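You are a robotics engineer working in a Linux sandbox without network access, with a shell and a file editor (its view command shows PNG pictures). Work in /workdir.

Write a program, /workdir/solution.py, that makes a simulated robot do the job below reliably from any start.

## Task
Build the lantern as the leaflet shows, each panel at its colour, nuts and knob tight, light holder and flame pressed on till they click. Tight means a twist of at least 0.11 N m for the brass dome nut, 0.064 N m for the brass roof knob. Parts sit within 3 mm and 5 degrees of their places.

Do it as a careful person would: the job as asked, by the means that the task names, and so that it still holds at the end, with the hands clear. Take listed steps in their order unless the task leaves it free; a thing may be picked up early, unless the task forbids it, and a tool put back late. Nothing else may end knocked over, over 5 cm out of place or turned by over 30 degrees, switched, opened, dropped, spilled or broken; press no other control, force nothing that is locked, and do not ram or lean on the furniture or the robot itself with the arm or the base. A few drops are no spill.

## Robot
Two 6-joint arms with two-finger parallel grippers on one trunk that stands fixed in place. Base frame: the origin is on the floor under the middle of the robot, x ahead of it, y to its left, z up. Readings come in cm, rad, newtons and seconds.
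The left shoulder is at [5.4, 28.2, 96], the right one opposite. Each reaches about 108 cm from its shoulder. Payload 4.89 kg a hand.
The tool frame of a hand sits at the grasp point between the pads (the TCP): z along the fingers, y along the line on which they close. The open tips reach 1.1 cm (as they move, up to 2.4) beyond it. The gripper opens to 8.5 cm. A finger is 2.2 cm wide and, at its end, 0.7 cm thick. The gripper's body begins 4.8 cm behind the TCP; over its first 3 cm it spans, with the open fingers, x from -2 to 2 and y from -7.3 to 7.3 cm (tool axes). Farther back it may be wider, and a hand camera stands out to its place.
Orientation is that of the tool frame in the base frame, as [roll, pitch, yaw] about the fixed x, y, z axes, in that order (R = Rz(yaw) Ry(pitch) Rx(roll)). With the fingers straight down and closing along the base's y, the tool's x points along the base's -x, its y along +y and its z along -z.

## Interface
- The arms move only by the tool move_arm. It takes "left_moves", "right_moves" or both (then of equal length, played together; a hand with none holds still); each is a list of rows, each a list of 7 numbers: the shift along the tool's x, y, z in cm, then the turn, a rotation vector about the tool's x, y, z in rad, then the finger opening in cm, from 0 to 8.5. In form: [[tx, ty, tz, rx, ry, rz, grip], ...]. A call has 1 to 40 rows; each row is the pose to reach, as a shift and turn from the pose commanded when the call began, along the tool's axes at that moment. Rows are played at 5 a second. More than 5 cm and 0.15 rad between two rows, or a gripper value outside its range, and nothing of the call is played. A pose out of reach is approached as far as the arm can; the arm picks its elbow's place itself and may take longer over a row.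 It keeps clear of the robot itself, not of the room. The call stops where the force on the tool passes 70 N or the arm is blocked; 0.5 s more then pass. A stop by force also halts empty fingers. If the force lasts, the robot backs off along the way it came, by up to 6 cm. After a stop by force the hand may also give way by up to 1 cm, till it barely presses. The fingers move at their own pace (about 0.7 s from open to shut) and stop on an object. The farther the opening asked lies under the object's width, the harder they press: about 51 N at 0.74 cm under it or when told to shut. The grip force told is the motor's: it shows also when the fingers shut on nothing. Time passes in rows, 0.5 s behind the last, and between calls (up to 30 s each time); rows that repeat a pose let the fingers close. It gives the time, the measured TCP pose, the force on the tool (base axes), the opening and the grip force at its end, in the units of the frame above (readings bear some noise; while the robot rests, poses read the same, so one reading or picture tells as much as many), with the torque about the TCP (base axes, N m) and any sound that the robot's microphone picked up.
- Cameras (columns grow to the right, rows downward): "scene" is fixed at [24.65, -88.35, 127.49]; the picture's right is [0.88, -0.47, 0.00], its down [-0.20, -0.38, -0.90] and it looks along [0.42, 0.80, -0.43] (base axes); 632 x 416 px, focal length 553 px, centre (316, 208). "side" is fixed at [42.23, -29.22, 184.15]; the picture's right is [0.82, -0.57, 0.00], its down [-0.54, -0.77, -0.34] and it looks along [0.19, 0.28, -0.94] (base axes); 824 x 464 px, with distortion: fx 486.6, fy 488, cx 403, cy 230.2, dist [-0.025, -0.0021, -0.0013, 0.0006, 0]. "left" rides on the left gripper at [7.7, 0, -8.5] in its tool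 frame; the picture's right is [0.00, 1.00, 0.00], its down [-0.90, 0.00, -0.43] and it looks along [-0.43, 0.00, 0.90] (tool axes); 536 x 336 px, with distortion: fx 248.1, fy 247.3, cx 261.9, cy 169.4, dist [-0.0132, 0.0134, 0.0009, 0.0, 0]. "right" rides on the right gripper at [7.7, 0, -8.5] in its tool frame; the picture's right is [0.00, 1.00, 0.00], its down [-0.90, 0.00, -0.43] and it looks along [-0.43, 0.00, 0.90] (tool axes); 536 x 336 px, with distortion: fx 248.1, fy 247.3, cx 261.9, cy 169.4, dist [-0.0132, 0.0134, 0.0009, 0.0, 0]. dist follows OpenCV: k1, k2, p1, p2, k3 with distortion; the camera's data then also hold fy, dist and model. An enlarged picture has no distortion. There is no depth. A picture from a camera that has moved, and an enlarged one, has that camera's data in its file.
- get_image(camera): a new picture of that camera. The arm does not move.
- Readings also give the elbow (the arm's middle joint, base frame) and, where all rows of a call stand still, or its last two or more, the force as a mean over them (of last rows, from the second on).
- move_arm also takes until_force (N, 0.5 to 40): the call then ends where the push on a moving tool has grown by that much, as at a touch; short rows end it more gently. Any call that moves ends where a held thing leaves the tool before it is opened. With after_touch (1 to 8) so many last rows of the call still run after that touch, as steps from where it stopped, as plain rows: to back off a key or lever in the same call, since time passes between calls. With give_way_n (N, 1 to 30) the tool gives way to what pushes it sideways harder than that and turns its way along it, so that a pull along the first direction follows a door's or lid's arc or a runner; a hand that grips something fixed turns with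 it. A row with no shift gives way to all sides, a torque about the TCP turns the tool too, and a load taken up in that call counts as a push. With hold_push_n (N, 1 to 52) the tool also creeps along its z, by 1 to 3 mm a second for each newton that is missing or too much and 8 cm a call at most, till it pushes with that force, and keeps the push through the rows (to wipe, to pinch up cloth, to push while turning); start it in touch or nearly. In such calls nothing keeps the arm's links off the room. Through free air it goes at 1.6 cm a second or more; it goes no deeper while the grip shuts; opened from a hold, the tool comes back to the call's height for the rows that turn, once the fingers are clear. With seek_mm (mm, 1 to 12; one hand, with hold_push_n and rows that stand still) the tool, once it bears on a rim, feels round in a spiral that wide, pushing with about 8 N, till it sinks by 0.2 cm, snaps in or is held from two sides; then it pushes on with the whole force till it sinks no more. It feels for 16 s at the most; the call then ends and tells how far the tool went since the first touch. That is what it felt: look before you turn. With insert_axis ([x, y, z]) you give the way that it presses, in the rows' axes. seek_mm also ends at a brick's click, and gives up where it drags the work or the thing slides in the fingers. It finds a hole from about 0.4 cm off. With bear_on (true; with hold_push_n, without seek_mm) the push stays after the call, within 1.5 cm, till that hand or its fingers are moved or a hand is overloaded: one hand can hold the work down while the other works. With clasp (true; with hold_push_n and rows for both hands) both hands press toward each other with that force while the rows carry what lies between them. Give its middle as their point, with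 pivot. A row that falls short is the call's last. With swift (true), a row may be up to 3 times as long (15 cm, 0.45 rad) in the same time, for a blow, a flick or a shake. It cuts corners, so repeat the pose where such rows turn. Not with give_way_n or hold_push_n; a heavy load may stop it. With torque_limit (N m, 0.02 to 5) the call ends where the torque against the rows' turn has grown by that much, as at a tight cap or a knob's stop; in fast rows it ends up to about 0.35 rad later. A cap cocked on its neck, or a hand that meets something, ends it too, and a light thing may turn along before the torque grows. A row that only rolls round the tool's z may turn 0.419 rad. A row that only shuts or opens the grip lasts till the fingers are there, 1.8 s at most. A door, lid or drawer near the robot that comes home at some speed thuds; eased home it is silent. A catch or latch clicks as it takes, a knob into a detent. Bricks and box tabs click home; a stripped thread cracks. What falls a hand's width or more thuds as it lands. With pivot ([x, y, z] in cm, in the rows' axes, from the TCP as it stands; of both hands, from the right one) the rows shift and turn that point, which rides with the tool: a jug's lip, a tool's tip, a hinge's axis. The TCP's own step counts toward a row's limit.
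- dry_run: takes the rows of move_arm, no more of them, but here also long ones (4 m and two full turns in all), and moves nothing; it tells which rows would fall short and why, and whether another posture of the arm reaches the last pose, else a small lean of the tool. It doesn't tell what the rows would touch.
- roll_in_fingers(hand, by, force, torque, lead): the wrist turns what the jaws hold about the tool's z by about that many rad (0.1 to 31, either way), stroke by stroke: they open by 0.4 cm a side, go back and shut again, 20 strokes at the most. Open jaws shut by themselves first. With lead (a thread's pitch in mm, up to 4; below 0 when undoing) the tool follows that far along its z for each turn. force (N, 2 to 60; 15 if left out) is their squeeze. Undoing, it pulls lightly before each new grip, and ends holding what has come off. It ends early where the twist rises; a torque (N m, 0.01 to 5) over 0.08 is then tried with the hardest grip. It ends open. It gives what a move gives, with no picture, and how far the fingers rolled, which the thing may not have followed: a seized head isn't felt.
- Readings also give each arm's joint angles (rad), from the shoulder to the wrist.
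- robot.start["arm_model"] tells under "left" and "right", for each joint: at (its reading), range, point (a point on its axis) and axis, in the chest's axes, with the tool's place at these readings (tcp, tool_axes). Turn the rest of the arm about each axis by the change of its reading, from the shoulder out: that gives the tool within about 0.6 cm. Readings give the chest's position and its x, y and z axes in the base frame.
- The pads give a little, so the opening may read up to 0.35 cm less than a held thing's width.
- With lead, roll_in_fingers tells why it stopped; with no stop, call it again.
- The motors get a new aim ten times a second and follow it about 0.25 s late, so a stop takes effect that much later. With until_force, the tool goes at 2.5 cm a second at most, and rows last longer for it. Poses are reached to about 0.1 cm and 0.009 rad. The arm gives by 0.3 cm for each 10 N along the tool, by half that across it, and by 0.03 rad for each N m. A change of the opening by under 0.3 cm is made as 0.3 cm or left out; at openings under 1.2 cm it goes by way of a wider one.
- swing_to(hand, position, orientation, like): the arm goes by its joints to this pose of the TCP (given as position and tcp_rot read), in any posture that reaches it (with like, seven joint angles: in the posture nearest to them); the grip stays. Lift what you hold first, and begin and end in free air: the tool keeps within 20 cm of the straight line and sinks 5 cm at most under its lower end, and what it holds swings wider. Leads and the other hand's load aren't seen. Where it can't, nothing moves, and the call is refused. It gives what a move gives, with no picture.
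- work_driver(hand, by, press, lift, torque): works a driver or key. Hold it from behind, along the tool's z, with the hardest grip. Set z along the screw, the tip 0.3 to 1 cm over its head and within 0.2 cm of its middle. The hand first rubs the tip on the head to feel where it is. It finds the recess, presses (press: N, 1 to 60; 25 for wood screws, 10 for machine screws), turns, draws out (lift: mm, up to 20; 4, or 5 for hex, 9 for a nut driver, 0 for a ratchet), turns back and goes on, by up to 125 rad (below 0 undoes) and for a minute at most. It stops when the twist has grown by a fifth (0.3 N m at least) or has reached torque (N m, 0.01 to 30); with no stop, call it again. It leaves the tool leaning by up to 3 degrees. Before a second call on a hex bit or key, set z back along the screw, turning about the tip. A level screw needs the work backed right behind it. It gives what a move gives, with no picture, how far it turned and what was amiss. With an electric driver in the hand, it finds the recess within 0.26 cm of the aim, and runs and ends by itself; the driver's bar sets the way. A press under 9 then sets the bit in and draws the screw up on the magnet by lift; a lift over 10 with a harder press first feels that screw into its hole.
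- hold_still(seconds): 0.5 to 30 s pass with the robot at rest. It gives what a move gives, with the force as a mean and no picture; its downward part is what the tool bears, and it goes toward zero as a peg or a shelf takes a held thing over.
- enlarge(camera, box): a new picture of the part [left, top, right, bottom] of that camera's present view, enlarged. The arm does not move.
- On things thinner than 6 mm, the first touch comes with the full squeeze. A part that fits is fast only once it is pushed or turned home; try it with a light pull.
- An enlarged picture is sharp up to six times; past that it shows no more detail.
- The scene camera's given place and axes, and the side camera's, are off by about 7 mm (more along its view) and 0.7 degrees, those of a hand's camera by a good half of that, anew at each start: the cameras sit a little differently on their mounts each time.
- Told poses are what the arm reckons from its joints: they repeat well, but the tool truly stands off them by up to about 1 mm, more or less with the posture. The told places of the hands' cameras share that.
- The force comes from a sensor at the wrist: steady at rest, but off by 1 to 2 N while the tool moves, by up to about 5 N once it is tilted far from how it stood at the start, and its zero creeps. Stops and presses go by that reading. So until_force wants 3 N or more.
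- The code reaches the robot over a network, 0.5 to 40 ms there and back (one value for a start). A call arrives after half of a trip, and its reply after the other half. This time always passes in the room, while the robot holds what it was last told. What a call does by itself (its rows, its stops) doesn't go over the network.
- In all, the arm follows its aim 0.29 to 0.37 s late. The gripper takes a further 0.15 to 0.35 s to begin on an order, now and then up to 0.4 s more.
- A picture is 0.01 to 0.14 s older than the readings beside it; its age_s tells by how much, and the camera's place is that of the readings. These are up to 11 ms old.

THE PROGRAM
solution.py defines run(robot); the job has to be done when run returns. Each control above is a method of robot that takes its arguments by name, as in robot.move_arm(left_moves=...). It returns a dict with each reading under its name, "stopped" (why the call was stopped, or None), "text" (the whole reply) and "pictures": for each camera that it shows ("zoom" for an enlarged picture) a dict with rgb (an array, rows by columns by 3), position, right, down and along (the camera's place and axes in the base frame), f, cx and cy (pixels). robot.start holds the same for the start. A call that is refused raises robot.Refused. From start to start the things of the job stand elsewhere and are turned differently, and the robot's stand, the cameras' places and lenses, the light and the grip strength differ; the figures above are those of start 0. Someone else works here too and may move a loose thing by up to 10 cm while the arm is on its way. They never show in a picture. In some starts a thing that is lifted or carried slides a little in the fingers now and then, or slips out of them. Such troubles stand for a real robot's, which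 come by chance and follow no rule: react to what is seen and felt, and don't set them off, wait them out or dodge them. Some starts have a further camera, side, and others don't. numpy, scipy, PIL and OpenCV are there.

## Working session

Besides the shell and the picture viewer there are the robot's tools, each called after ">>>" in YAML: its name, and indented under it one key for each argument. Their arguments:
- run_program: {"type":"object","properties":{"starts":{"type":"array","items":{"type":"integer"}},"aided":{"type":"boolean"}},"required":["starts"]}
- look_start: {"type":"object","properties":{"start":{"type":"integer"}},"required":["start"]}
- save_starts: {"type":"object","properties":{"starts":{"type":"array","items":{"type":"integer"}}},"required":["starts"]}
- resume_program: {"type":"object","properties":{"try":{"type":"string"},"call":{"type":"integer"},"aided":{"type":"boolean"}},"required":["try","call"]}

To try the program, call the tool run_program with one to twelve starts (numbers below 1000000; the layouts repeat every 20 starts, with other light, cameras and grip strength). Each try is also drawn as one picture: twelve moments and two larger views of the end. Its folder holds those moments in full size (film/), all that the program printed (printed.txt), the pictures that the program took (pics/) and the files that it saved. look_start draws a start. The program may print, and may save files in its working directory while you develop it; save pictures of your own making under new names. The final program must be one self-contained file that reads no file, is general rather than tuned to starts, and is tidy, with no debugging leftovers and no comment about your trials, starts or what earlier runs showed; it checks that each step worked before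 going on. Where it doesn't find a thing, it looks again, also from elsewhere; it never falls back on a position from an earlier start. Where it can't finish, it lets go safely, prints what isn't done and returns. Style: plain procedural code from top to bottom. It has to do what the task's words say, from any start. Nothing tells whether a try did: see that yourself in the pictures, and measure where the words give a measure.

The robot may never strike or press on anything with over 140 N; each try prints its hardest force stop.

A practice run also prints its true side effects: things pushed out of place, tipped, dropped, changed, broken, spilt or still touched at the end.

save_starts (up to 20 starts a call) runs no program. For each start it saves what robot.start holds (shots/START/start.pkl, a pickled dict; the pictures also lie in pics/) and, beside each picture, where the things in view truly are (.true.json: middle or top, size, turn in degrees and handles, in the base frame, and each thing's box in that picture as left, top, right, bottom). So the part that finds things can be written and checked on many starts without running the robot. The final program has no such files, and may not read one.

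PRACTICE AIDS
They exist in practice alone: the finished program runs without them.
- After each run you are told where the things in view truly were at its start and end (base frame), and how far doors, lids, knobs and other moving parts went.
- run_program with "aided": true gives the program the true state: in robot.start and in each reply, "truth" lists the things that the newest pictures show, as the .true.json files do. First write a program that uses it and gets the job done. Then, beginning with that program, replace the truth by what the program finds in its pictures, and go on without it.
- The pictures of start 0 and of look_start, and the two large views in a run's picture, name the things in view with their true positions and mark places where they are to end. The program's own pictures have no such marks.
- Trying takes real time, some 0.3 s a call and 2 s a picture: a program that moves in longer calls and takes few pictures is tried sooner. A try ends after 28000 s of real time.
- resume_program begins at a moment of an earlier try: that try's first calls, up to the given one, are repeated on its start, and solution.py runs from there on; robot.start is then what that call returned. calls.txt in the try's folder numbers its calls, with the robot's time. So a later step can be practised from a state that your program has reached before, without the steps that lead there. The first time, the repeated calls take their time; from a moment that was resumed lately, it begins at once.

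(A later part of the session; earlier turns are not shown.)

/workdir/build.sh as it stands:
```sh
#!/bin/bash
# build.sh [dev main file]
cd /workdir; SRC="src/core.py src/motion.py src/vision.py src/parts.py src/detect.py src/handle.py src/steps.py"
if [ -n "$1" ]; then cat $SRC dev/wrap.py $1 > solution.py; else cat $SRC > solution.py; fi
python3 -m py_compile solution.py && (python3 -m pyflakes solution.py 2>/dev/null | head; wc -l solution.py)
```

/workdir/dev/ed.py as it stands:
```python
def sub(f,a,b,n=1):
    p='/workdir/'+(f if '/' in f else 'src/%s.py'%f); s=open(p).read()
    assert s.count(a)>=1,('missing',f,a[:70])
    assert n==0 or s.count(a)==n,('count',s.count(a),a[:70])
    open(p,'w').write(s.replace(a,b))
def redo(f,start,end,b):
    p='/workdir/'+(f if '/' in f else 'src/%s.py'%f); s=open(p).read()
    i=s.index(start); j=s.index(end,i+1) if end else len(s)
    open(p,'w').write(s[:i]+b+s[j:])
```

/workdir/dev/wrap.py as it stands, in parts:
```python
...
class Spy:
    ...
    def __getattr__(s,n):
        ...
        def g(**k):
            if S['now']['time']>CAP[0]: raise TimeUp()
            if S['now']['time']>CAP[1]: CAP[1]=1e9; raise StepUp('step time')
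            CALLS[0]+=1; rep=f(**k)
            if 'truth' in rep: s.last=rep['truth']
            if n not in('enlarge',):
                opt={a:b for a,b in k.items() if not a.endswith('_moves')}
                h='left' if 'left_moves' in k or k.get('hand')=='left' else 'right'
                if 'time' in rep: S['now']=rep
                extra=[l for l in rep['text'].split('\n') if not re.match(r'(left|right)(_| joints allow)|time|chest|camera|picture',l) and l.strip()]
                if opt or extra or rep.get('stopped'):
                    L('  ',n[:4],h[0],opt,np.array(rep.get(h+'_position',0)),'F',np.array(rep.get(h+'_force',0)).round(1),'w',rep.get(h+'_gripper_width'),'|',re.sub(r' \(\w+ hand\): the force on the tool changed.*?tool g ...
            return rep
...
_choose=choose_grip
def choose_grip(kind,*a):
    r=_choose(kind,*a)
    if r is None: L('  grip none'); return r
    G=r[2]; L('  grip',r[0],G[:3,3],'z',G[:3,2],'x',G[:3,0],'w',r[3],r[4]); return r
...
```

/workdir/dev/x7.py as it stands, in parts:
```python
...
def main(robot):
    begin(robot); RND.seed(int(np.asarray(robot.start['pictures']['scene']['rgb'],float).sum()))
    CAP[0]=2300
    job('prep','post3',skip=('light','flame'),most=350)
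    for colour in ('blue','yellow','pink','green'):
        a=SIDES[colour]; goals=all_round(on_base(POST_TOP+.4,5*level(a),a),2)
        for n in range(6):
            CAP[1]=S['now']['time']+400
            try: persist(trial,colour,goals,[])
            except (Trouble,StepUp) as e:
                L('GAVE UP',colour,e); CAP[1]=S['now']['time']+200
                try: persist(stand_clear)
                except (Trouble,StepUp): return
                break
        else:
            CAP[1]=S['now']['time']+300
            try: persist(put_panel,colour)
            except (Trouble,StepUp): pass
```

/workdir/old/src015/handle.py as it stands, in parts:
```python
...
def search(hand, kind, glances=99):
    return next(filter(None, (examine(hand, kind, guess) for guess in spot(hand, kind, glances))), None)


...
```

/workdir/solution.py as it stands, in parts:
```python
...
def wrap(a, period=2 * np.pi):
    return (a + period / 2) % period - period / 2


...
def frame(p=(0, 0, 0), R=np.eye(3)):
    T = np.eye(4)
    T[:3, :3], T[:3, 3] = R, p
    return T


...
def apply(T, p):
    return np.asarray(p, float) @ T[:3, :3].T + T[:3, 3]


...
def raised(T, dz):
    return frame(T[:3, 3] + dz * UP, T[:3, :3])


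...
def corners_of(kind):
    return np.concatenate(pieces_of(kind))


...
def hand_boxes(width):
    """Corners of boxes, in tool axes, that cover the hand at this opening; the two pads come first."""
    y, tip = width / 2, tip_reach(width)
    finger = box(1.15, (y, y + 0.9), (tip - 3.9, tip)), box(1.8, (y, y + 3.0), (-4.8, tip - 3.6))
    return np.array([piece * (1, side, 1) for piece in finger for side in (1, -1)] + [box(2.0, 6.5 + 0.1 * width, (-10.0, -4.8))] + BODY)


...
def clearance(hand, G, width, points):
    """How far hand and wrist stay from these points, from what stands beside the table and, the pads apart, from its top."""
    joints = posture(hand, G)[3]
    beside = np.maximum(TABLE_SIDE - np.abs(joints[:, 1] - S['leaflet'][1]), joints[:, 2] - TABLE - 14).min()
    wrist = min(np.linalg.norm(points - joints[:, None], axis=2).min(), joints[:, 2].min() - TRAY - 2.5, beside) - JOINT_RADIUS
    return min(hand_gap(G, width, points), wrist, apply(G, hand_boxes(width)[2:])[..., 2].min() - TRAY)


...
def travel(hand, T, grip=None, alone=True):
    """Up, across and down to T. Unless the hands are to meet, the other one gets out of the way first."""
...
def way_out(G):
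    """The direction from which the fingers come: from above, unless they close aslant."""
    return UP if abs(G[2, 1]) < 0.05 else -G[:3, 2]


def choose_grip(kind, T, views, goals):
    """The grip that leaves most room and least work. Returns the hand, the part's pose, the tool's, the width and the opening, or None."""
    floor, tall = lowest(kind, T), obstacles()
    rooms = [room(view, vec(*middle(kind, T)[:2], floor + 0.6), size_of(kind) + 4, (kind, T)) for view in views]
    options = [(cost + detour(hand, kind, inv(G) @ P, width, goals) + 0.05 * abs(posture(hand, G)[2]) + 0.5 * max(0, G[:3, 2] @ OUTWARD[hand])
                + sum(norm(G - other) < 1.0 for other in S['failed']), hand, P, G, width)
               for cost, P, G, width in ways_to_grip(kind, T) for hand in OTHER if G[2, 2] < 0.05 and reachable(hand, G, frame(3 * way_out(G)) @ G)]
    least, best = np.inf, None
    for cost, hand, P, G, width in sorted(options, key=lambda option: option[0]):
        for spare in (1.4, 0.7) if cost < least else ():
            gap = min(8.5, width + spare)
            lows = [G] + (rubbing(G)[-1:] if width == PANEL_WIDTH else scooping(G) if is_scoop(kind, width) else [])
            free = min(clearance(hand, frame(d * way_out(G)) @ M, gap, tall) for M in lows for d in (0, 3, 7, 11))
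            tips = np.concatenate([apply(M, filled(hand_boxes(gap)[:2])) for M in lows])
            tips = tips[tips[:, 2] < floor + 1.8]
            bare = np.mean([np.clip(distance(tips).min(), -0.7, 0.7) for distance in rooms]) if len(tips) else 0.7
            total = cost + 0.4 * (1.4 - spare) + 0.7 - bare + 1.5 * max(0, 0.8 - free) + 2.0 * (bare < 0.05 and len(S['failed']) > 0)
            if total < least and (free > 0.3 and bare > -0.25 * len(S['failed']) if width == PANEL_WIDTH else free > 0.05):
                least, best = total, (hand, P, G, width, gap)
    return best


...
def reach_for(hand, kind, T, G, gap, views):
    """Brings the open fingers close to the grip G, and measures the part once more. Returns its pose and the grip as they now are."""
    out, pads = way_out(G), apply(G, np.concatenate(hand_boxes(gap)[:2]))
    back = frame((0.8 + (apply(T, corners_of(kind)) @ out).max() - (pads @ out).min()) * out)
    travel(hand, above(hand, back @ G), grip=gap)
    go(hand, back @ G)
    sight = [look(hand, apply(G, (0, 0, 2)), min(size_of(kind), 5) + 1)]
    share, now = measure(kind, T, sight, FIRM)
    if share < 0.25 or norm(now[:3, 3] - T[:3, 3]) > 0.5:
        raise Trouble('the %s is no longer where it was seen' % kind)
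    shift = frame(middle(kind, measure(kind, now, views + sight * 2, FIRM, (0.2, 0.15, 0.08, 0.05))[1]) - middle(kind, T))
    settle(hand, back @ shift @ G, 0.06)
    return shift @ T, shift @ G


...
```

```bash
cd /workdir && grep -n "force on the tool\|passes\|stopped on its way" runs/027_start*/log.txt | grep -v TOUCH | cut -c1-260 | head; python3 - <<'E'
import re
L=open('/workdir/runs/027_start81/log.txt').read().split('\n')
for i,l in enumerate(L):
    if re.search(r'\b(75|87) N|7[0-9]\.\d N|8\d\.\d N',l): print('\n'.join(x[:200] for x in L[i-6:i+2])); print()
E
```

```text
runs/027_start81/log.txt:637: 913 1875.3    move l {} [75.68  4.94 84.4 ] F [-1.9  1.8 11.5] w 7.39 | stops so far: 1, the hardest at 75 N stopped in row 5 (left hand): the force on the tool passed its limit at 75 N (the readings are from after the stop); the 
runs/027_start81/log.txt:638: 913 1875.3 !! take the left hand was stopped on its way: stopped in row 5 (left hand): the force on the tool passed its limit at 75 N (the readings are from after the stop); the commanded pose is now the measured one
runs/027_start81/log.txt:792:1015 2099.5    move l {} [73.37  9.18 80.58] F [ 2.6  2.2 11.2] w 8.59 | stops so far: 2, the hardest at 87 N stopped in row 3 (left hand): the force on the tool passed its limit at 87 N (the readings are from after the stop); the 
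 909 1860.3   meas #306 pink n2 sh 0.84 [76.11  1.08 76.53] yaw -38.6 tilt 90.2  ag 0.91
 909 1860.3   meas #307 pink n2 sh 0.43 [74.87  7.74 75.02] yaw -30.5 tilt 17.4  ag 0.46
 909 1860.3   strip identify kept up -0.00
 909 1860.3   examined pink q 1.77 [76.12  1.08 76.52] yaw -40.1 tilt 90.3
 909 1860.3 take pink
 909 1860.3   grip left [76.48  4.27 76.61] z [ 0.33 -0.19 -0.92] x [-0.5  -0.87 -0.  ] w 8.6 8.5
 913 1875.3    move l {} [75.68  4.94 84.4 ] F [-1.9  1.8 11.5] w 7.39 | stops so far: 1, the hardest at 75 N stopped in row 5 (left hand): the force on the tool passed its limit at 75 N (the readings
 913 1875.3 !! take the left hand was stopped on its way: stopped in row 5 (left hand): the force on the tool passed its limit at 75 N (the readings are from after the stop); the commanded pose is now

 909 1860.3   meas #307 pink n2 sh 0.43 [74.87  7.74 75.02] yaw -30.5 tilt 17.4  ag 0.46
 909 1860.3   strip identify kept up -0.00
 909 1860.3   examined pink q 1.77 [76.12  1.08 76.52] yaw -40.1 tilt 90.3
 909 1860.3 take pink
 909 1860.3   grip left [76.48  4.27 76.61] z [ 0.33 -0.19 -0.92] x [-0.5  -0.87 -0.  ] w 8.6 8.5
 913 1875.3    move l {} [75.68  4.94 84.4 ] F [-1.9  1.8 11.5] w 7.39 | stops so far: 1, the hardest at 75 N stopped in row 5 (left hand): the force on the tool passed its limit at 75 N (the readings
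 913 1875.3 !! take the left hand was stopped on its way: stopped in row 5 (left hand): the force on the tool passed its limit at 75 N (the readings are from after the stop); the commanded pose is now
 913 1875.3 back_off

 909 1860.3   examined pink q 1.77 [76.12  1.08 76.52] yaw -40.1 tilt 90.3
 909 1860.3 take pink
 909 1860.3   grip left [76.48  4.27 76.61] z [ 0.33 -0.19 -0.92] x [-0.5  -0.87 -0.  ] w 8.6 8.5
 913 1875.3    move l {} [75.68  4.94 84.4 ] F [-1.9  1.8 11.5] w 7.39 | stops so far: 1, the hardest at 75 N stopped in row 5 (left hand): the force on the tool passed its limit at 75 N (the readings
 913 1875.3 !! take the left hand was stopped on its way: stopped in row 5 (left hand): the force on the tool passed its limit at 75 N (the readings are from after the stop); the commanded pose is now
 913 1875.3 back_off
 914 1876.6    move r {} [ 50.02 -49.07 108.  ] F [ 0.   1.  -1.4] w 8.52 | stops so far: 1, the hardest at 75 N
 915 1877.7    move r {} [ 50.02 -49.07 108.  ] F [-0.2  1.  -1.3] w 8.52 | stops so far: 1, the hardest at 75 N

 909 1860.3 take pink
 909 1860.3   grip left [76.48  4.27 76.61] z [ 0.33 -0.19 -0.92] x [-0.5  -0.87 -0.  ] w 8.6 8.5
 913 1875.3    move l {} [75.68  4.94 84.4 ] F [-1.9  1.8 11.5] w 7.39 | stops so far: 1, the hardest at 75 N stopped in row 5 (left hand): the force on the tool passed its limit at 75 N (the readings
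 913 1875.3 !! take the left hand was stopped on its way: stopped in row 5 (left hand): the force on the tool passed its limit at 75 N (the readings are from after the stop); the commanded pose is now
 913 1875.3 back_off
 914 1876.6    move r {} [ 50.02 -49.07 108.  ] F [ 0.   1.  -1.4] w 8.52 | stops so far: 1, the hardest at 75 N
 915 1877.7    move r {} [ 50.02 -49.07 108.  ] F [-0.2  1.  -1.3] w 8.52 | stops so far: 1, the hardest at 75 N
 916 1879.1    move l {} [75.48  4.78 93.82] F [0.4 1.5 2. ] w 8.52 | stops so far: 1, the hardest at 75 N

 909 1860.3   grip left [76.48  4.27 76.61] z [ 0.33 -0.19 -0.92] x [-0.5  -0.87 -0.  ] w 8.6 8.5
 913 1875.3    move l {} [75.68  4.94 84.4 ] F [-1.9  1.8 11.5] w 7.39 | stops so far: 1, the hardest at 75 N stopped in row 5 (left hand): the force on the tool passed its limit at 75 N (the readings
 913 1875.3 !! take the left hand was stopped on its way: stopped in row 5 (left hand): the force on the tool passed its limit at 75 N (the readings are from after the stop); the commanded pose is now
 913 1875.3 back_off
 914 1876.6    move r {} [ 50.02 -49.07 108.  ] F [ 0.   1.  -1.4] w 8.52 | stops so far: 1, the hardest at 75 N
 915 1877.7    move r {} [ 50.02 -49.07 108.  ] F [-0.2  1.  -1.3] w 8.52 | stops so far: 1, the hardest at 75 N
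 916 1879.1    move l {} [75.48  4.78 93.82] F [0.4 1.5 2. ] w 8.52 | stops so far: 1, the hardest at 75 N
 916 1879.1 find_lantern

 913 1875.3 !! take the left hand was stopped on its way: stopped in row 5 (left hand): the force on the tool passed its limit at 75 N (the readings are from after the stop); the commanded pose is now
 913 1875.3 back_off
 914 1876.6    move r {} [ 50.02 -49.07 108.  ] F [ 0.   1.  -1.4] w 8.52 | stops so far: 1, the hardest at 75 N
 915 1877.7    move r {} [ 50.02 -49.07 108.  ] F [-0.2  1.  -1.3] w 8.52 | stops so far: 1, the hardest at 75 N
 916 1879.1    move l {} [75.48  4.78 93.82] F [0.4 1.5 2. ] w 8.52 | stops so far: 1, the hardest at 75 N
 916 1879.1 find_lantern
 917 1882.8    move l {} [ 49.56  48.56 108.21] F [0.6 0.8 2.7] w 8.52 | stops so far: 1, the hardest at 75 N
 918 1883.9    move l {} [ 50.01  49.04 108.01] F [0.  1.5 2.9] w 8.52 | stops so far: 1, the hardest at 75 N

 913 1875.3 back_off
 914 1876.6    move r {} [ 50.02 -49.07 108.  ] F [ 0.   1.  -1.4] w 8.52 | stops so far: 1, the hardest at 75 N
 915 1877.7    move r {} [ 50.02 -49.07 108.  ] F [-0.2  1.  -1.3] w 8.52 | stops so far: 1, the hardest at 75 N
 916 1879.1    move l {} [75.48  4.78 93.82] F [0.4 1.5 2. ] w 8.52 | stops so far: 1, the hardest at 75 N
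 916 1879.1 find_lantern
 917 1882.8    move l {} [ 49.56  48.56 108.21] F [0.6 0.8 2.7] w 8.52 | stops so far: 1, the hardest at 75 N
 918 1883.9    move l {} [ 50.01  49.04 108.01] F [0.  1.5 2.9] w 8.52 | stops so far: 1, the hardest at 75 N
 919 1888.1    move r {} [ 80.89 -20.29  93.22] F [-0.3  0.2 -1.5] w 8.52 | stops so far: 1, the hardest at 75 N

 914 1876.6    move r {} [ 50.02 -49.07 108.  ] F [ 0.   1.  -1.4] w 8.52 | stops so far: 1, the hardest at 75 N
 915 1877.7    move r {} [ 50.02 -49.07 108.  ] F [-0.2  1.  -1.3] w 8.52 | stops so far: 1, the hardest at 75 N
 916 1879.1    move l {} [75.48  4.78 93.82] F [0.4 1.5 2. ] w 8.52 | stops so far: 1, the hardest at 75 N
 916 1879.1 find_lantern
 917 1882.8    move l {} [ 49.56  48.56 108.21] F [0.6 0.8 2.7] w 8.52 | stops so far: 1, the hardest at 75 N
 918 1883.9    move l {} [ 50.01  49.04 108.01] F [0.  1.5 2.9] w 8.52 | stops so far: 1, the hardest at 75 N
 919 1888.1    move r {} [ 80.89 -20.29  93.22] F [-0.3  0.2 -1.5] w 8.52 | stops so far: 1, the hardest at 75 N
 920 1889.1    move r {} [ 80.87 -20.26  93.44] F [-0.2  0.3 -1.8] w 8.52 | stops so far: 1, the hardest at 75 N

 915 1877.7    move r {} [ 50.02 -49.07 108.  ] F [-0.2  1.  -1.3] w 8.52 | stops so far: 1, the hardest at 75 N
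 916 1879.1    move l {} [75.48  4.78 93.82] F [0.4 1.5 2. ] w 8.52 | stops so far: 1, the hardest at 75 N
 916 1879.1 find_lantern
 917 1882.8    move l {} [ 49.56  48.56 108.21] F [0.6 0.8 2.7] w 8.52 | stops so far: 1, the hardest at 75 N
 918 1883.9    move l {} [ 50.01  49.04 108.01] F [0.  1.5 2.9] w 8.52 | stops so far: 1, the hardest at 75 N
 919 1888.1    move r {} [ 80.89 -20.29  93.22] F [-0.3  0.2 -1.5] w 8.52 | stops so far: 1, the hardest at 75 N
 920 1889.1    move r {} [ 80.87 -20.26  93.44] F [-0.2  0.3 -1.8] w 8.52 | stops so far: 1, the hardest at 75 N
 922 1894.2    move r {} [ 80.88 -20.26  93.42] F [ 0.3  0.3 -1.7] w 8.52 | stops so far: 1, the hardest at 75 N

 916 1879.1    move l {} [75.48  4.78 93.82] F [0.4 1.5 2. ] w 8.52 | stops so far: 1, the hardest at 75 N
 916 1879.1 find_lantern
 917 1882.8    move l {} [ 49.56  48.56 108.21] F [0.6 0.8 2.7] w 8.52 | stops so far: 1, the hardest at 75 N
 918 1883.9    move l {} [ 50.01  49.04 108.01] F [0.  1.5 2.9] w 8.52 | stops so far: 1, the hardest at 75 N
 919 1888.1    move r {} [ 80.89 -20.29  93.22] F [-0.3  0.2 -1.5] w 8.52 | stops so far: 1, the hardest at 75 N
 920 1889.1    move r {} [ 80.87 -20.26  93.44] F [-0.2  0.3 -1.8] w 8.52 | stops so far: 1, the hardest at 75 N
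 922 1894.2    move r {} [ 80.88 -20.26  93.42] F [ 0.3  0.3 -1.7] w 8.52 | stops so far: 1, the hardest at 75 N
 923 1895.5    move r {} [ 80.88 -20.26  93.43] F [ 0.4  0.8 -1.1] w 8.52 | stops so far: 1, the hardest at 75 N

 916 1879.1 find_lantern
 917 1882.8    move l {} [ 49.56  48.56 108.21] F [0.6 0.8 2.7] w 8.52 | stops so far: 1, the hardest at 75 N
 918 1883.9    move l {} [ 50.01  49.04 108.01] F [0.  1.5 2.9] w 8.52 | stops so far: 1, the hardest at 75 N
 919 1888.1    move r {} [ 80.89 -20.29  93.22] F [-0.3  0.2 -1.5] w 8.52 | stops so far: 1, the hardest at 75 N
 920 1889.1    move r {} [ 80.87 -20.26  93.44] F [-0.2  0.3 -1.8] w 8.52 | stops so far: 1, the hardest at 75 N
 922 1894.2    move r {} [ 80.88 -20.26  93.42] F [ 0.3  0.3 -1.7] w 8.52 | stops so far: 1, the hardest at 75 N
 923 1895.5    move r {} [ 80.88 -20.26  93.43] F [ 0.4  0.8 -1.1] w 8.52 | stops so far: 1, the hardest at 75 N
 924 1895.5   meas #308 base n2 sh 0.73 [ 80.92 -20.24  74.01] yaw -5.2 tilt 0.1 

 920 1889.1    move r {} [ 80.87 -20.26  93.44] F [-0.2  0.3 -1.8] w 8.52 | stops so far: 1, the hardest at 75 N
 922 1894.2    move r {} [ 80.88 -20.26  93.42] F [ 0.3  0.3 -1.7] w 8.52 | stops so far: 1, the hardest at 75 N
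 923 1895.5    move r {} [ 80.88 -20.26  93.43] F [ 0.4  0.8 -1.1] w 8.52 | stops so far: 1, the hardest at 75 N
 924 1895.5   meas #308 base n2 sh 0.73 [ 80.92 -20.24  74.01] yaw -5.2 tilt 0.1 
 924 1895.5   -> find_lantern 0.03
 924 1895.5 locate pink
 925 1897.9    move r {} [79.02  6.15 93.39] F [ 0.2  0.6 -1.2] w 8.52 | stops so far: 1, the hardest at 75 N
 927 1901.2    move r {} [79.02  6.14 93.42] F [ 0.2  0.5 -1.3] w 8.52 | stops so far: 1, the hardest at 75 N

 922 1894.2    move r {} [ 80.88 -20.26  93.42] F [ 0.3  0.3 -1.7] w 8.52 | stops so far: 1, the hardest at 75 N
 923 1895.5    move r {} [ 80.88 -20.26  93.43] F [ 0.4  0.8 -1.1] w 8.52 | stops so far: 1, the hardest at 75 N
 924 1895.5   meas #308 base n2 sh 0.73 [ 80.92 -20.24  74.01] yaw -5.2 tilt 0.1 
 924 1895.5   -> find_lantern 0.03
 924 1895.5 locate pink
 925 1897.9    move r {} [79.02  6.15 93.39] F [ 0.2  0.6 -1.2] w 8.52 | stops so far: 1, the hardest at 75 N
 927 1901.2    move r {} [79.02  6.14 93.42] F [ 0.2  0.5 -1.3] w 8.52 | stops so far: 1, the hardest at 75 N
 928 1901.2   meas #309 pink n2 sh 0.26 [77.83  1.78 74.24] yaw -120.5 tilt 3.9  ag 0.36

 928 1901.2   meas #314 pink n2 sh 0.55 [75.82  7.57 75.69] yaw -31.0 tilt 19.1  ag 0.60
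 928 1901.2   strip identify kept up -0.02
 928 1901.2   examined pink q 1.91 [77.12  0.86 76.66] yaw -118.3 tilt 91.0
 928 1901.2 take pink
 928 1901.2   grip none
 928 1901.2 drag pink
 930 1909.8    move r {} [ 50.11 -49.01 108.18] F [ 0.   0.9 -1. ] w 8.52 | stops so far: 1, the hardest at 75 N
 931 1910.9    move r {} [ 49.97 -49.02 107.94] F [ 0.1  1.  -1.2] w 8.52 | stops so far: 1, the hardest at 75 N

 928 1901.2   strip identify kept up -0.02
 928 1901.2   examined pink q 1.91 [77.12  0.86 76.66] yaw -118.3 tilt 91.0
 928 1901.2 take pink
 928 1901.2   grip none
 928 1901.2 drag pink
 930 1909.8    move r {} [ 50.11 -49.01 108.18] F [ 0.   0.9 -1. ] w 8.52 | stops so far: 1, the hardest at 75 N
 931 1910.9    move r {} [ 49.97 -49.02 107.94] F [ 0.1  1.  -1.2] w 8.52 | stops so far: 1, the hardest at 75 N
 932 1914.3    move l {} [80.11 11.3  93.12] F [-0.1  0.7  2.6] w 2.04 | stops so far: 1, the hardest at 75 N

 928 1901.2   examined pink q 1.91 [77.12  0.86 76.66] yaw -118.3 tilt 91.0
 928 1901.2 take pink
 928 1901.2   grip none
 928 1901.2 drag pink
 930 1909.8    move r {} [ 50.11 -49.01 108.18] F [ 0.   0.9 -1. ] w 8.52 | stops so far: 1, the hardest at 75 N
 931 1910.9    move r {} [ 49.97 -49.02 107.94] F [ 0.1  1.  -1.2] w 8.52 | stops so far: 1, the hardest at 75 N
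 932 1914.3    move l {} [80.11 11.3  93.12] F [-0.1  0.7  2.6] w 2.04 | stops so far: 1, the hardest at 75 N
 933 1915.4    move l {} [79.76 10.98 93.36] F [0.  1.4 3. ] w 2.04 | stops so far: 1, the hardest at 75 N

 928 1901.2 take pink
 928 1901.2   grip none
 928 1901.2 drag pink
 930 1909.8    move r {} [ 50.11 -49.01 108.18] F [ 0.   0.9 -1. ] w 8.52 | stops so far: 1, the hardest at 75 N
 931 1910.9    move r {} [ 49.97 -49.02 107.94] F [ 0.1  1.  -1.2] w 8.52 | stops so far: 1, the hardest at 75 N
 932 1914.3    move l {} [80.11 11.3  93.12] F [-0.1  0.7  2.6] w 2.04 | stops so far: 1, the hardest at 75 N
 933 1915.4    move l {} [79.76 10.98 93.36] F [0.  1.4 3. ] w 2.04 | stops so far: 1, the hardest at 75 N
 934 1916.9    move l {} [79.89 11.13 82.05] F [-0.2  0.5  2.8] w 2.04 | stops so far: 1, the hardest at 75 N

 928 1901.2   grip none
 928 1901.2 drag pink
 930 1909.8    move r {} [ 50.11 -49.01 108.18] F [ 0.   0.9 -1. ] w 8.52 | stops so far: 1, the hardest at 75 N
 931 1910.9    move r {} [ 49.97 -49.02 107.94] F [ 0.1  1.  -1.2] w 8.52 | stops so far: 1, the hardest at 75 N
 932 1914.3    move l {} [80.11 11.3  93.12] F [-0.1  0.7  2.6] w 2.04 | stops so far: 1, the hardest at 75 N
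 933 1915.4    move l {} [79.76 10.98 93.36] F [0.  1.4 3. ] w 2.04 | stops so far: 1, the hardest at 75 N
 934 1916.9    move l {} [79.89 11.13 82.05] F [-0.2  0.5  2.8] w 2.04 | stops so far: 1, the hardest at 75 N
 935 1920.4    move l {'until_force': 3.0} [79.93 11.2  79.07] F [0.2 0.8 3.8] w 2.04 | stops so far: 1, the hardest at 75 N stopped in row 15 TOUCH

 928 1901.2 drag pink
 930 1909.8    move r {} [ 50.11 -49.01 108.18] F [ 0.   0.9 -1. ] w 8.52 | stops so far: 1, the hardest at 75 N
 931 1910.9    move r {} [ 49.97 -49.02 107.94] F [ 0.1  1.  -1.2] w 8.52 | stops so far: 1, the hardest at 75 N
 932 1914.3    move l {} [80.11 11.3  93.12] F [-0.1  0.7  2.6] w 2.04 | stops so far: 1, the hardest at 75 N
 933 1915.4    move l {} [79.76 10.98 93.36] F [0.  1.4 3. ] w 2.04 | stops so far: 1, the hardest at 75 N
 934 1916.9    move l {} [79.89 11.13 82.05] F [-0.2  0.5  2.8] w 2.04 | stops so far: 1, the hardest at 75 N
 935 1920.4    move l {'until_force': 3.0} [79.93 11.2  79.07] F [0.2 0.8 3.8] w 2.04 | stops so far: 1, the hardest at 75 N stopped in row 15 TOUCH
 936 1927.1    move l {'hold_push_n': np.float64(7.8)} [80.25 14.66 78.89] F [0.  0.6 5. ] w 2.04 | stops so far: 1, the hardest at 75 N

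 930 1909.8    move r {} [ 50.11 -49.01 108.18] F [ 0.   0.9 -1. ] w 8.52 | stops so far: 1, the hardest at 75 N
 931 1910.9    move r {} [ 49.97 -49.02 107.94] F [ 0.1  1.  -1.2] w 8.52 | stops so far: 1, the hardest at 75 N
< truncated lines 177-1178 >
... 2230.4    move r {} [ 80.9  -20.31  93.52] F [ 0.3  1.  -1.7] w 8.52 | stops so far: 2, the hardest at 87 N
1073 2231.5    move r {} [ 80.93 -20.29  93.27] F [-0.1  0.8 -1.3] w 8.52 | stops so far: 2, the hardest at 87 N
1075 2236.4    move r {} [ 80.93 -20.29  93.28] F [ 0.5  0.7 -1.2] w 8.52 | stops so far: 2, the hardest at 87 N
1076 2237.7    move r {} [ 80.93 -20.29  93.28] F [ 0.8  0.8 -1.2] w 8.52 | stops so far: 2, the hardest at 87 N

1070 2226.4    move l {} [ 50.02  49.12 107.78] F [-0.1  1.4  2.8] w 8.47 | stops so far: 2, the hardest at 87 N
1070 2226.4 find_lantern
1071 2227.5    move r {} [86.17 -3.22 93.35] F [ 0.   0.6 -1.7] w 3.19 | stops so far: 2, the hardest at 87 N
1072 2230.4    move r {} [ 80.9  -20.31  93.52] F [ 0.3  1.  -1.7] w 8.52 | stops so far: 2, the hardest at 87 N
1073 2231.5    move r {} [ 80.93 -20.29  93.27] F [-0.1  0.8 -1.3] w 8.52 | stops so far: 2, the hardest at 87 N
1075 2236.4    move r {} [ 80.93 -20.29  93.28] F [ 0.5  0.7 -1.2] w 8.52 | stops so far: 2, the hardest at 87 N
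1076 2237.7    move r {} [ 80.93 -20.29  93.28] F [ 0.8  0.8 -1.2] w 8.52 | stops so far: 2, the hardest at 87 N
1077 2237.7   meas #352 base n2 sh 0.80 [ 80.92 -20.26  74.01] yaw -5.2 tilt 0.0 

1073 2231.5    move r {} [ 80.93 -20.29  93.27] F [-0.1  0.8 -1.3] w 8.52 | stops so far: 2, the hardest at 87 N
1075 2236.4    move r {} [ 80.93 -20.29  93.28] F [ 0.5  0.7 -1.2] w 8.52 | stops so far: 2, the hardest at 87 N
1076 2237.7    move r {} [ 80.93 -20.29  93.28] F [ 0.8  0.8 -1.2] w 8.52 | stops so far: 2, the hardest at 87 N
1077 2237.7   meas #352 base n2 sh 0.80 [ 80.92 -20.26  74.01] yaw -5.2 tilt 0.0 
1077 2237.7   -> find_lantern 0.01
1077 2237.7 locate green
1078 2239.7    move r {} [82.26 -2.52 93.22] F [ 0.5  0.6 -1.3] w 8.52 | stops so far: 2, the hardest at 87 N
1080 2243.0    move r {} [82.29 -2.53 93.19] F [ 0.4  1.1 -1.5] w 8.52 | stops so far: 2, the hardest at 87 N

1075 2236.4    move r {} [ 80.93 -20.29  93.28] F [ 0.5  0.7 -1.2] w 8.52 | stops so far: 2, the hardest at 87 N
1076 2237.7    move r {} [ 80.93 -20.29  93.28] F [ 0.8  0.8 -1.2] w 8.52 | stops so far: 2, the hardest at 87 N
1077 2237.7   meas #352 base n2 sh 0.80 [ 80.92 -20.26  74.01] yaw -5.2 tilt 0.0 
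1077 2237.7   -> find_lantern 0.01
1077 2237.7 locate green
1078 2239.7    move r {} [82.26 -2.52 93.22] F [ 0.5  0.6 -1.3] w 8.52 | stops so far: 2, the hardest at 87 N
1080 2243.0    move r {} [82.29 -2.53 93.19] F [ 0.4  1.1 -1.5] w 8.52 | stops so far: 2, the hardest at 87 N
1081 2244.1    move r {} [82.28 -2.53 93.41] F [ 0.5  0.8 -1.8] w 8.52 | stops so far: 2, the hardest at 87 N

1076 2237.7    move r {} [ 80.93 -20.29  93.28] F [ 0.8  0.8 -1.2] w 8.52 | stops so far: 2, the hardest at 87 N
1077 2237.7   meas #352 base n2 sh 0.80 [ 80.92 -20.26  74.01] yaw -5.2 tilt 0.0 
1077 2237.7   -> find_lantern 0.01
1077 2237.7 locate green
1078 2239.7    move r {} [82.26 -2.52 93.22] F [ 0.5  0.6 -1.3] w 8.52 | stops so far: 2, the hardest at 87 N
1080 2243.0    move r {} [82.29 -2.53 93.19] F [ 0.4  1.1 -1.5] w 8.52 | stops so far: 2, the hardest at 87 N
1081 2244.1    move r {} [82.28 -2.53 93.41] F [ 0.5  0.8 -1.8] w 8.52 | stops so far: 2, the hardest at 87 N
1082 2244.1   meas #353 green n2 sh 0.38 [81.6  -7.52 75.52] yaw 91.5 tilt 5.5  ag 0.26

1082 2244.1   meas #357 green n2 sh 1.00 [75.8  -3.51 76.75] yaw -102.1 tilt 91.1  ag 0.93
1082 2244.1   strip identify kept up -0.02
1082 2244.1   examined green q 1.93 [75.8  -3.51 76.75] yaw -102.1 tilt 91.1
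1082 2244.1 take green
1082 2244.1   grip none
1082 2244.1 drag green
1084 2248.8    move r {} [77.82 -3.47 93.4 ] F [ 0.3  1.1 -1.2] w 2.04 | stops so far: 2, the hardest at 87 N
1085 2250.2    move r {} [77.7  -3.48 82.25] F [ 0.6  1.1 -0.9] w 2.04 | stops so far: 2, the hardest at 87 N

1082 2244.1   strip identify kept up -0.02
1082 2244.1   examined green q 1.93 [75.8  -3.51 76.75] yaw -102.1 tilt 91.1
1082 2244.1 take green
1082 2244.1   grip none
1082 2244.1 drag green
1084 2248.8    move r {} [77.82 -3.47 93.4 ] F [ 0.3  1.1 -1.2] w 2.04 | stops so far: 2, the hardest at 87 N
1085 2250.2    move r {} [77.7  -3.48 82.25] F [ 0.6  1.1 -0.9] w 2.04 | stops so far: 2, the hardest at 87 N
1086 2254.1    move r {'until_force': 3.0} [77.75 -3.51 78.54] F [0.3 1.  0.9] w 2.04 | stops so far: 2, the hardest at 87 N

1082 2244.1   examined green q 1.93 [75.8  -3.51 76.75] yaw -102.1 tilt 91.1
1082 2244.1 take green
1082 2244.1   grip none
1082 2244.1 drag green
1084 2248.8    move r {} [77.82 -3.47 93.4 ] F [ 0.3  1.1 -1.2] w 2.04 | stops so far: 2, the hardest at 87 N
1085 2250.2    move r {} [77.7  -3.48 82.25] F [ 0.6  1.1 -0.9] w 2.04 | stops so far: 2, the hardest at 87 N
1086 2254.1    move r {'until_force': 3.0} [77.75 -3.51 78.54] F [0.3 1.  0.9] w 2.04 | stops so far: 2, the hardest at 87 N
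1087 2260.8    move r {'hold_push_n': np.float64(4.1)} [74.3  -3.21 77.78] F [ 1.8 -0.1  1.2] w 2.04 | stops so far: 2, the hardest at 87 N

1082 2244.1 take green
1082 2244.1   grip none
1082 2244.1 drag green
1084 2248.8    move r {} [77.82 -3.47 93.4 ] F [ 0.3  1.1 -1.2] w 2.04 | stops so far: 2, the hardest at 87 N
1085 2250.2    move r {} [77.7  -3.48 82.25] F [ 0.6  1.1 -0.9] w 2.04 | stops so far: 2, the hardest at 87 N
1086 2254.1    move r {'until_force': 3.0} [77.75 -3.51 78.54] F [0.3 1.  0.9] w 2.04 | stops so far: 2, the hardest at 87 N
1087 2260.8    move r {'hold_push_n': np.float64(4.1)} [74.3  -3.21 77.78] F [ 1.8 -0.1  1.2] w 2.04 | stops so far: 2, the hardest at 87 N
1087 2260.8   -> drag 1.0

1085 2250.2    move r {} [77.7  -3.48 82.25] F [ 0.6  1.1 -0.9] w 2.04 | stops so far: 2, the hardest at 87 N
1086 2254.1    move r {'until_force': 3.0} [77.75 -3.51 78.54] F [0.3 1.  0.9] w 2.04 | stops so far: 2, the hardest at 87 N
1087 2260.8    move r {'hold_push_n': np.float64(4.1)} [74.3  -3.21 77.78] F [ 1.8 -0.1  1.2] w 2.04 | stops so far: 2, the hardest at 87 N
1087 2260.8   -> drag 1.0
1087 2260.8 !! take the green lies where no hand can take it
1087 2260.8 back_off
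1088 2262.7    move r {} [74.2  -3.14 77.66] F [0.9 0.3 1.8] w 3.24 | stops so far: 2, the hardest at 87 N
1089 2264.3    move r {} [74.31 -3.12 93.37] F [ 0.4  0.9 -1.7] w 3.24 | stops so far: 2, the hardest at 87 N

1086 2254.1    move r {'until_force': 3.0} [77.75 -3.51 78.54] F [0.3 1.  0.9] w 2.04 | stops so far: 2, the hardest at 87 N
1087 2260.8    move r {'hold_push_n': np.float64(4.1)} [74.3  -3.21 77.78] F [ 1.8 -0.1  1.2] w 2.04 | stops so far: 2, the hardest at 87 N
1087 2260.8   -> drag 1.0
1087 2260.8 !! take the green lies where no hand can take it
1087 2260.8 back_off
1088 2262.7    move r {} [74.2  -3.14 77.66] F [0.9 0.3 1.8] w 3.24 | stops so far: 2, the hardest at 87 N
1089 2264.3    move r {} [74.31 -3.12 93.37] F [ 0.4  0.9 -1.7] w 3.24 | stops so far: 2, the hardest at 87 N
1090 2266.5    move l {} [ 50.01  49.1  107.79] F [0.4 0.9 3.2] w 8.47 | stops so far: 2, the hardest at 87 N

1087 2260.8    move r {'hold_push_n': np.float64(4.1)} [74.3  -3.21 77.78] F [ 1.8 -0.1  1.2] w 2.04 | stops so far: 2, the hardest at 87 N
1087 2260.8   -> drag 1.0
1087 2260.8 !! take the green lies where no hand can take it
1087 2260.8 back_off
1088 2262.7    move r {} [74.2  -3.14 77.66] F [0.9 0.3 1.8] w 3.24 | stops so far: 2, the hardest at 87 N
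1089 2264.3    move r {} [74.31 -3.12 93.37] F [ 0.4  0.9 -1.7] w 3.24 | stops so far: 2, the hardest at 87 N
1090 2266.5    move l {} [ 50.01  49.1  107.79] F [0.4 0.9 3.2] w 8.47 | stops so far: 2, the hardest at 87 N
1091 2267.6    move l {} [ 50.01  49.1  107.79] F [0.1 0.7 2.9] w 8.47 | stops so far: 2, the hardest at 87 N

1087 2260.8   -> drag 1.0
1087 2260.8 !! take the green lies where no hand can take it
1087 2260.8 back_off
1088 2262.7    move r {} [74.2  -3.14 77.66] F [0.9 0.3 1.8] w 3.24 | stops so far: 2, the hardest at 87 N
1089 2264.3    move r {} [74.31 -3.12 93.37] F [ 0.4  0.9 -1.7] w 3.24 | stops so far: 2, the hardest at 87 N
1090 2266.5    move l {} [ 50.01  49.1  107.79] F [0.4 0.9 3.2] w 8.47 | stops so far: 2, the hardest at 87 N
1091 2267.6    move l {} [ 50.01  49.1  107.79] F [0.1 0.7 2.9] w 8.47 | stops so far: 2, the hardest at 87 N
1091 2267.6 find_lantern

1087 2260.8 back_off
1088 2262.7    move r {} [74.2  -3.14 77.66] F [0.9 0.3 1.8] w 3.24 | stops so far: 2, the hardest at 87 N
1089 2264.3    move r {} [74.31 -3.12 93.37] F [ 0.4  0.9 -1.7] w 3.24 | stops so far: 2, the hardest at 87 N
1090 2266.5    move l {} [ 50.01  49.1  107.79] F [0.4 0.9 3.2] w 8.47 | stops so far: 2, the hardest at 87 N
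1091 2267.6    move l {} [ 50.01  49.1  107.79] F [0.1 0.7 2.9] w 8.47 | stops so far: 2, the hardest at 87 N
1091 2267.6 find_lantern
1092 2270.5    move r {} [ 81.01 -20.28  93.3 ] F [ 0.3  1.5 -1.7] w 8.52 | stops so far: 2, the hardest at 87 N
1094 2275.4    move r {} [ 80.99 -20.29  93.4 ] F [ 0.7  1.2 -1.8] w 8.52 | stops so far: 2, the hardest at 87 N

1088 2262.7    move r {} [74.2  -3.14 77.66] F [0.9 0.3 1.8] w 3.24 | stops so far: 2, the hardest at 87 N
1089 2264.3    move r {} [74.31 -3.12 93.37] F [ 0.4  0.9 -1.7] w 3.24 | stops so far: 2, the hardest at 87 N
1090 2266.5    move l {} [ 50.01  49.1  107.79] F [0.4 0.9 3.2] w 8.47 | stops so far: 2, the hardest at 87 N
1091 2267.6    move l {} [ 50.01  49.1  107.79] F [0.1 0.7 2.9] w 8.47 | stops so far: 2, the hardest at 87 N
1091 2267.6 find_lantern
1092 2270.5    move r {} [ 81.01 -20.28  93.3 ] F [ 0.3  1.5 -1.7] w 8.52 | stops so far: 2, the hardest at 87 N
1094 2275.4    move r {} [ 80.99 -20.29  93.4 ] F [ 0.7  1.2 -1.8] w 8.52 | stops so far: 2, the hardest at 87 N
1095 2276.7    move r {} [ 80.99 -20.29  93.41] F [ 0.2  1.1 -1.2] w 8.52 | stops so far: 2, the hardest at 87 N

1089 2264.3    move r {} [74.31 -3.12 93.37] F [ 0.4  0.9 -1.7] w 3.24 | stops so far: 2, the hardest at 87 N
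1090 2266.5    move l {} [ 50.01  49.1  107.79] F [0.4 0.9 3.2] w 8.47 | stops so far: 2, the hardest at 87 N
1091 2267.6    move l {} [ 50.01  49.1  107.79] F [0.1 0.7 2.9] w 8.47 | stops so far: 2, the hardest at 87 N
1091 2267.6 find_lantern
1092 2270.5    move r {} [ 81.01 -20.28  93.3 ] F [ 0.3  1.5 -1.7] w 8.52 | stops so far: 2, the hardest at 87 N
1094 2275.4    move r {} [ 80.99 -20.29  93.4 ] F [ 0.7  1.2 -1.8] w 8.52 | stops so far: 2, the hardest at 87 N
1095 2276.7    move r {} [ 80.99 -20.29  93.41] F [ 0.2  1.1 -1.2] w 8.52 | stops so far: 2, the hardest at 87 N
1096 2276.7   meas #358 base n2 sh 0.79 [ 80.93 -20.25  74.02] yaw -5.2 tilt 0.0 

1092 2270.5    move r {} [ 81.01 -20.28  93.3 ] F [ 0.3  1.5 -1.7] w 8.52 | stops so far: 2, the hardest at 87 N
1094 2275.4    move r {} [ 80.99 -20.29  93.4 ] F [ 0.7  1.2 -1.8] w 8.52 | stops so far: 2, the hardest at 87 N
1095 2276.7    move r {} [ 80.99 -20.29  93.41] F [ 0.2  1.1 -1.2] w 8.52 | stops so far: 2, the hardest at 87 N
1096 2276.7   meas #358 base n2 sh 0.79 [ 80.93 -20.25  74.02] yaw -5.2 tilt 0.0 
1096 2276.7   -> find_lantern 0.01
1096 2276.7 locate green
1097 2279.6    move r {} [78.36 -2.99 93.29] F [ 1.   0.5 -1.7] w 8.52 | stops so far: 2, the hardest at 87 N
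1099 2282.9    move r {} [78.4  -3.1  93.29] F [ 0.5  1.1 -1.4] w 8.52 | stops so far: 2, the hardest at 87 N

1094 2275.4    move r {} [ 80.99 -20.29  93.4 ] F [ 0.7  1.2 -1.8] w 8.52 | stops so far: 2, the hardest at 87 N
1095 2276.7    move r {} [ 80.99 -20.29  93.41] F [ 0.2  1.1 -1.2] w 8.52 | stops so far: 2, the hardest at 87 N
1096 2276.7   meas #358 base n2 sh 0.79 [ 80.93 -20.25  74.02] yaw -5.2 tilt 0.0 
1096 2276.7   -> find_lantern 0.01
1096 2276.7 locate green
1097 2279.6    move r {} [78.36 -2.99 93.29] F [ 1.   0.5 -1.7] w 8.52 | stops so far: 2, the hardest at 87 N
1099 2282.9    move r {} [78.4  -3.1  93.29] F [ 0.5  1.1 -1.4] w 8.52 | stops so far: 2, the hardest at 87 N
1100 2284.0    move r {} [78.24 -2.97 93.43] F [ 0.8  1.1 -1.7] w 8.52 | stops so far: 2, the hardest at 87 N

1095 2276.7    move r {} [ 80.99 -20.29  93.41] F [ 0.2  1.1 -1.2] w 8.52 | stops so far: 2, the hardest at 87 N
1096 2276.7   meas #358 base n2 sh 0.79 [ 80.93 -20.25  74.02] yaw -5.2 tilt 0.0 
1096 2276.7   -> find_lantern 0.01
1096 2276.7 locate green
1097 2279.6    move r {} [78.36 -2.99 93.29] F [ 1.   0.5 -1.7] w 8.52 | stops so far: 2, the hardest at 87 N
1099 2282.9    move r {} [78.4  -3.1  93.29] F [ 0.5  1.1 -1.4] w 8.52 | stops so far: 2, the hardest at 87 N
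1100 2284.0    move r {} [78.24 -2.97 93.43] F [ 0.8  1.1 -1.7] w 8.52 | stops so far: 2, the hardest at 87 N
1101 2284.0   meas #359 green n2 sh 0.16 [79.81 -4.2  74.28] yaw -141.8 tilt 0.4  ag 0.38

1101 2284.0   meas #363 green n2 sh 0.88 [72.89 -2.47 75.05] yaw -19.2 tilt 80.4  ag 0.82
1101 2284.0   strip identify kept up 0.17
1101 2284.0   examined green q 1.70 [72.89 -2.47 75.05] yaw -19.2 tilt 80.4
1101 2284.0 take green
1101 2284.0   grip none
1101 2284.0 drag green
1103 2289.6    move r {} [74.82 -2.63 93.38] F [ 0.6  1.  -1.5] w 1.99 | stops so far: 2, the hardest at 87 N
1104 2291.3    move r {} [74.79 -2.64 80.9 ] F [ 0.1  1.4 -1. ] w 1.99 | stops so far: 2, the hardest at 87 N

1101 2284.0   strip identify kept up 0.17
1101 2284.0   examined green q 1.70 [72.89 -2.47 75.05] yaw -19.2 tilt 80.4
1101 2284.0 take green
1101 2284.0   grip none
1101 2284.0 drag green
1103 2289.6    move r {} [74.82 -2.63 93.38] F [ 0.6  1.  -1.5] w 1.99 | stops so far: 2, the hardest at 87 N
1104 2291.3    move r {} [74.79 -2.64 80.9 ] F [ 0.1  1.4 -1. ] w 1.99 | stops so far: 2, the hardest at 87 N
1105 2295.0    move r {'until_force': 3.0} [74.76 -2.65 77.9 ] F [0.4 1.3 0.5] w 1.99 | stops so far: 2, the hardest at 87 N stopped in row 16 TOUCH

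1101 2284.0   examined green q 1.70 [72.89 -2.47 75.05] yaw -19.2 tilt 80.4
1101 2284.0 take green
1101 2284.0   grip none
1101 2284.0 drag green
1103 2289.6    move r {} [74.82 -2.63 93.38] F [ 0.6  1.  -1.5] w 1.99 | stops so far: 2, the hardest at 87 N
1104 2291.3    move r {} [74.79 -2.64 80.9 ] F [ 0.1  1.4 -1. ] w 1.99 | stops so far: 2, the hardest at 87 N
1105 2295.0    move r {'until_force': 3.0} [74.76 -2.65 77.9 ] F [0.4 1.3 0.5] w 1.99 | stops so far: 2, the hardest at 87 N stopped in row 16 TOUCH
1106 2301.6    move r {'hold_push_n': np.float64(4.0)} [71.3  -2.32 76.95] F [1.8 0.8 1. ] w 1.99 | stops so far: 2, the hardest at 87 N

1101 2284.0 take green
1101 2284.0   grip none
1101 2284.0 drag green
1103 2289.6    move r {} [74.82 -2.63 93.38] F [ 0.6  1.  -1.5] w 1.99 | stops so far: 2, the hardest at 87 N
1104 2291.3    move r {} [74.79 -2.64 80.9 ] F [ 0.1  1.4 -1. ] w 1.99 | stops so far: 2, the hardest at 87 N
1105 2295.0    move r {'until_force': 3.0} [74.76 -2.65 77.9 ] F [0.4 1.3 0.5] w 1.99 | stops so far: 2, the hardest at 87 N stopped in row 16 TOUCH
1106 2301.6    move r {'hold_push_n': np.float64(4.0)} [71.3  -2.32 76.95] F [1.8 0.8 1. ] w 1.99 | stops so far: 2, the hardest at 87 N
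1106 2301.6   -> drag 1.0
```

```bash
cd /workdir && cat > /tmp/e5.py <<'E'
exec(open('/workdir/dev/ed.py').read())
sub('handle',"def choose_grip(","""def step_back(kind, T, G, gap):
    \"\"\"The shift that takes the open fingers from the grip G to just clear of the part at T.\"\"\"
    out, pads = way_out(G), apply(G, np.concatenate(hand_boxes(gap)[:2]))
    return frame((0.8 + (apply(T, corners_of(kind)) @ out).max() - (pads @ out).min()) * out)


def choose_grip(""")
sub('handle',"""            free = min(clearance(hand, frame(d * way_out(G)) @ M, gap, tall) for M in lows for d in (0, 3, 7, 11))
""","""            before = [step_back(kind, P, G, gap) @ G] * int(way_out(G)[2] < 1)
            free = min(clearance(hand, raised(M, d), gap, tall) for M in before + lows for d in (0, 3, 7, 11))
""")
sub('handle',"""    out, pads = way_out(G), apply(G, np.concatenate(hand_boxes(gap)[:2]))
    back = frame((0.8 + (apply(T, corners_of(kind)) @ out).max() - (pads @ out).min()) * out)
    travel(""","""    back = step_back(kind, T, G, gap)
    travel(""")
sub('dev/wrap.py',"|time|chest|camera|picture'","|time|chest|camera|picture|stops so far'")
E
python3 /tmp/e5.py; sed -n 786,791p runs/027_start81/log.txt | cut -c1-150; timeout 300 python3 dev/plantest.py > /tmp/o2.txt 2>&1; diff <(sed 's/ [0-9.]*s$//' /tmp/o.txt) <(sed 's/ [0-9.]*s$//' /tmp/o2.txt) | grep '^>' | head -20; ./build.sh dev/x7.py && sed -i 's/CAP\[0\]=2300/CAP[0]=900/' solution.py && timeout 500 python3 -u smoke.py 0.005 1 | tail -5;  ./build.sh dev/x7.py
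```

```text
1009 2082.5   grip left [73.45  8.94 77.09] z [ 0.51 -0.04 -0.86] x [-0.07 -1.   -0.  ] w 8.6 8.5
1010 2090.4    move r {} [ 49.9 -48.9 108.4] F [-0.3  0.8 -1.6] w 8.47 | stops so far: 1, the hardest at 75 N
1011 2091.4    move r {} [ 50.03 -48.96 107.92] F [ 0.2  0.7 -1.4] w 8.47 | stops so far: 1, the hardest at 75 N
1012 2095.5    move l {} [73.19  9.34 94.21] F [2.  0.7 2.8] w 8.47 | stops so far: 1, the hardest at 75 N
1013 2096.5    move l {} [72.78  9.05 94.54] F [2.4 1.  2.5] w 8.47 | stops so far: 1, the hardest at 75 N
1014 2098.4    move l {} [73.27  9.21 80.53] F [ 4.5  0.6 47.1] w 8.64 | stops so far: 1, the hardest at 75 N
> 73 692 sl 0.11 hi 75.7 l w 1.5 gap 2.2 t 0.55 d 0.7
> 74 339 sl 0.13 hi 75.6 l w 1.2 gap 2.6 t 0.70 d 0.8
> 81 632 sl 0.26 hi 77.2 l w 2.1 gap 3.5 t 0.55 d 1.7
> 82 315 sl 0.11 hi 75.8 l w 1.1 gap 2.5 t 0.55 d 0.5
> 82 1147 sl 0.01 hi 76.3 l w 2.5 gap 3.9 t 0.70 d 1.7
2255 solution.py
TIME UP
calls 901 cpu 12 real 12
2255 solution.py
```

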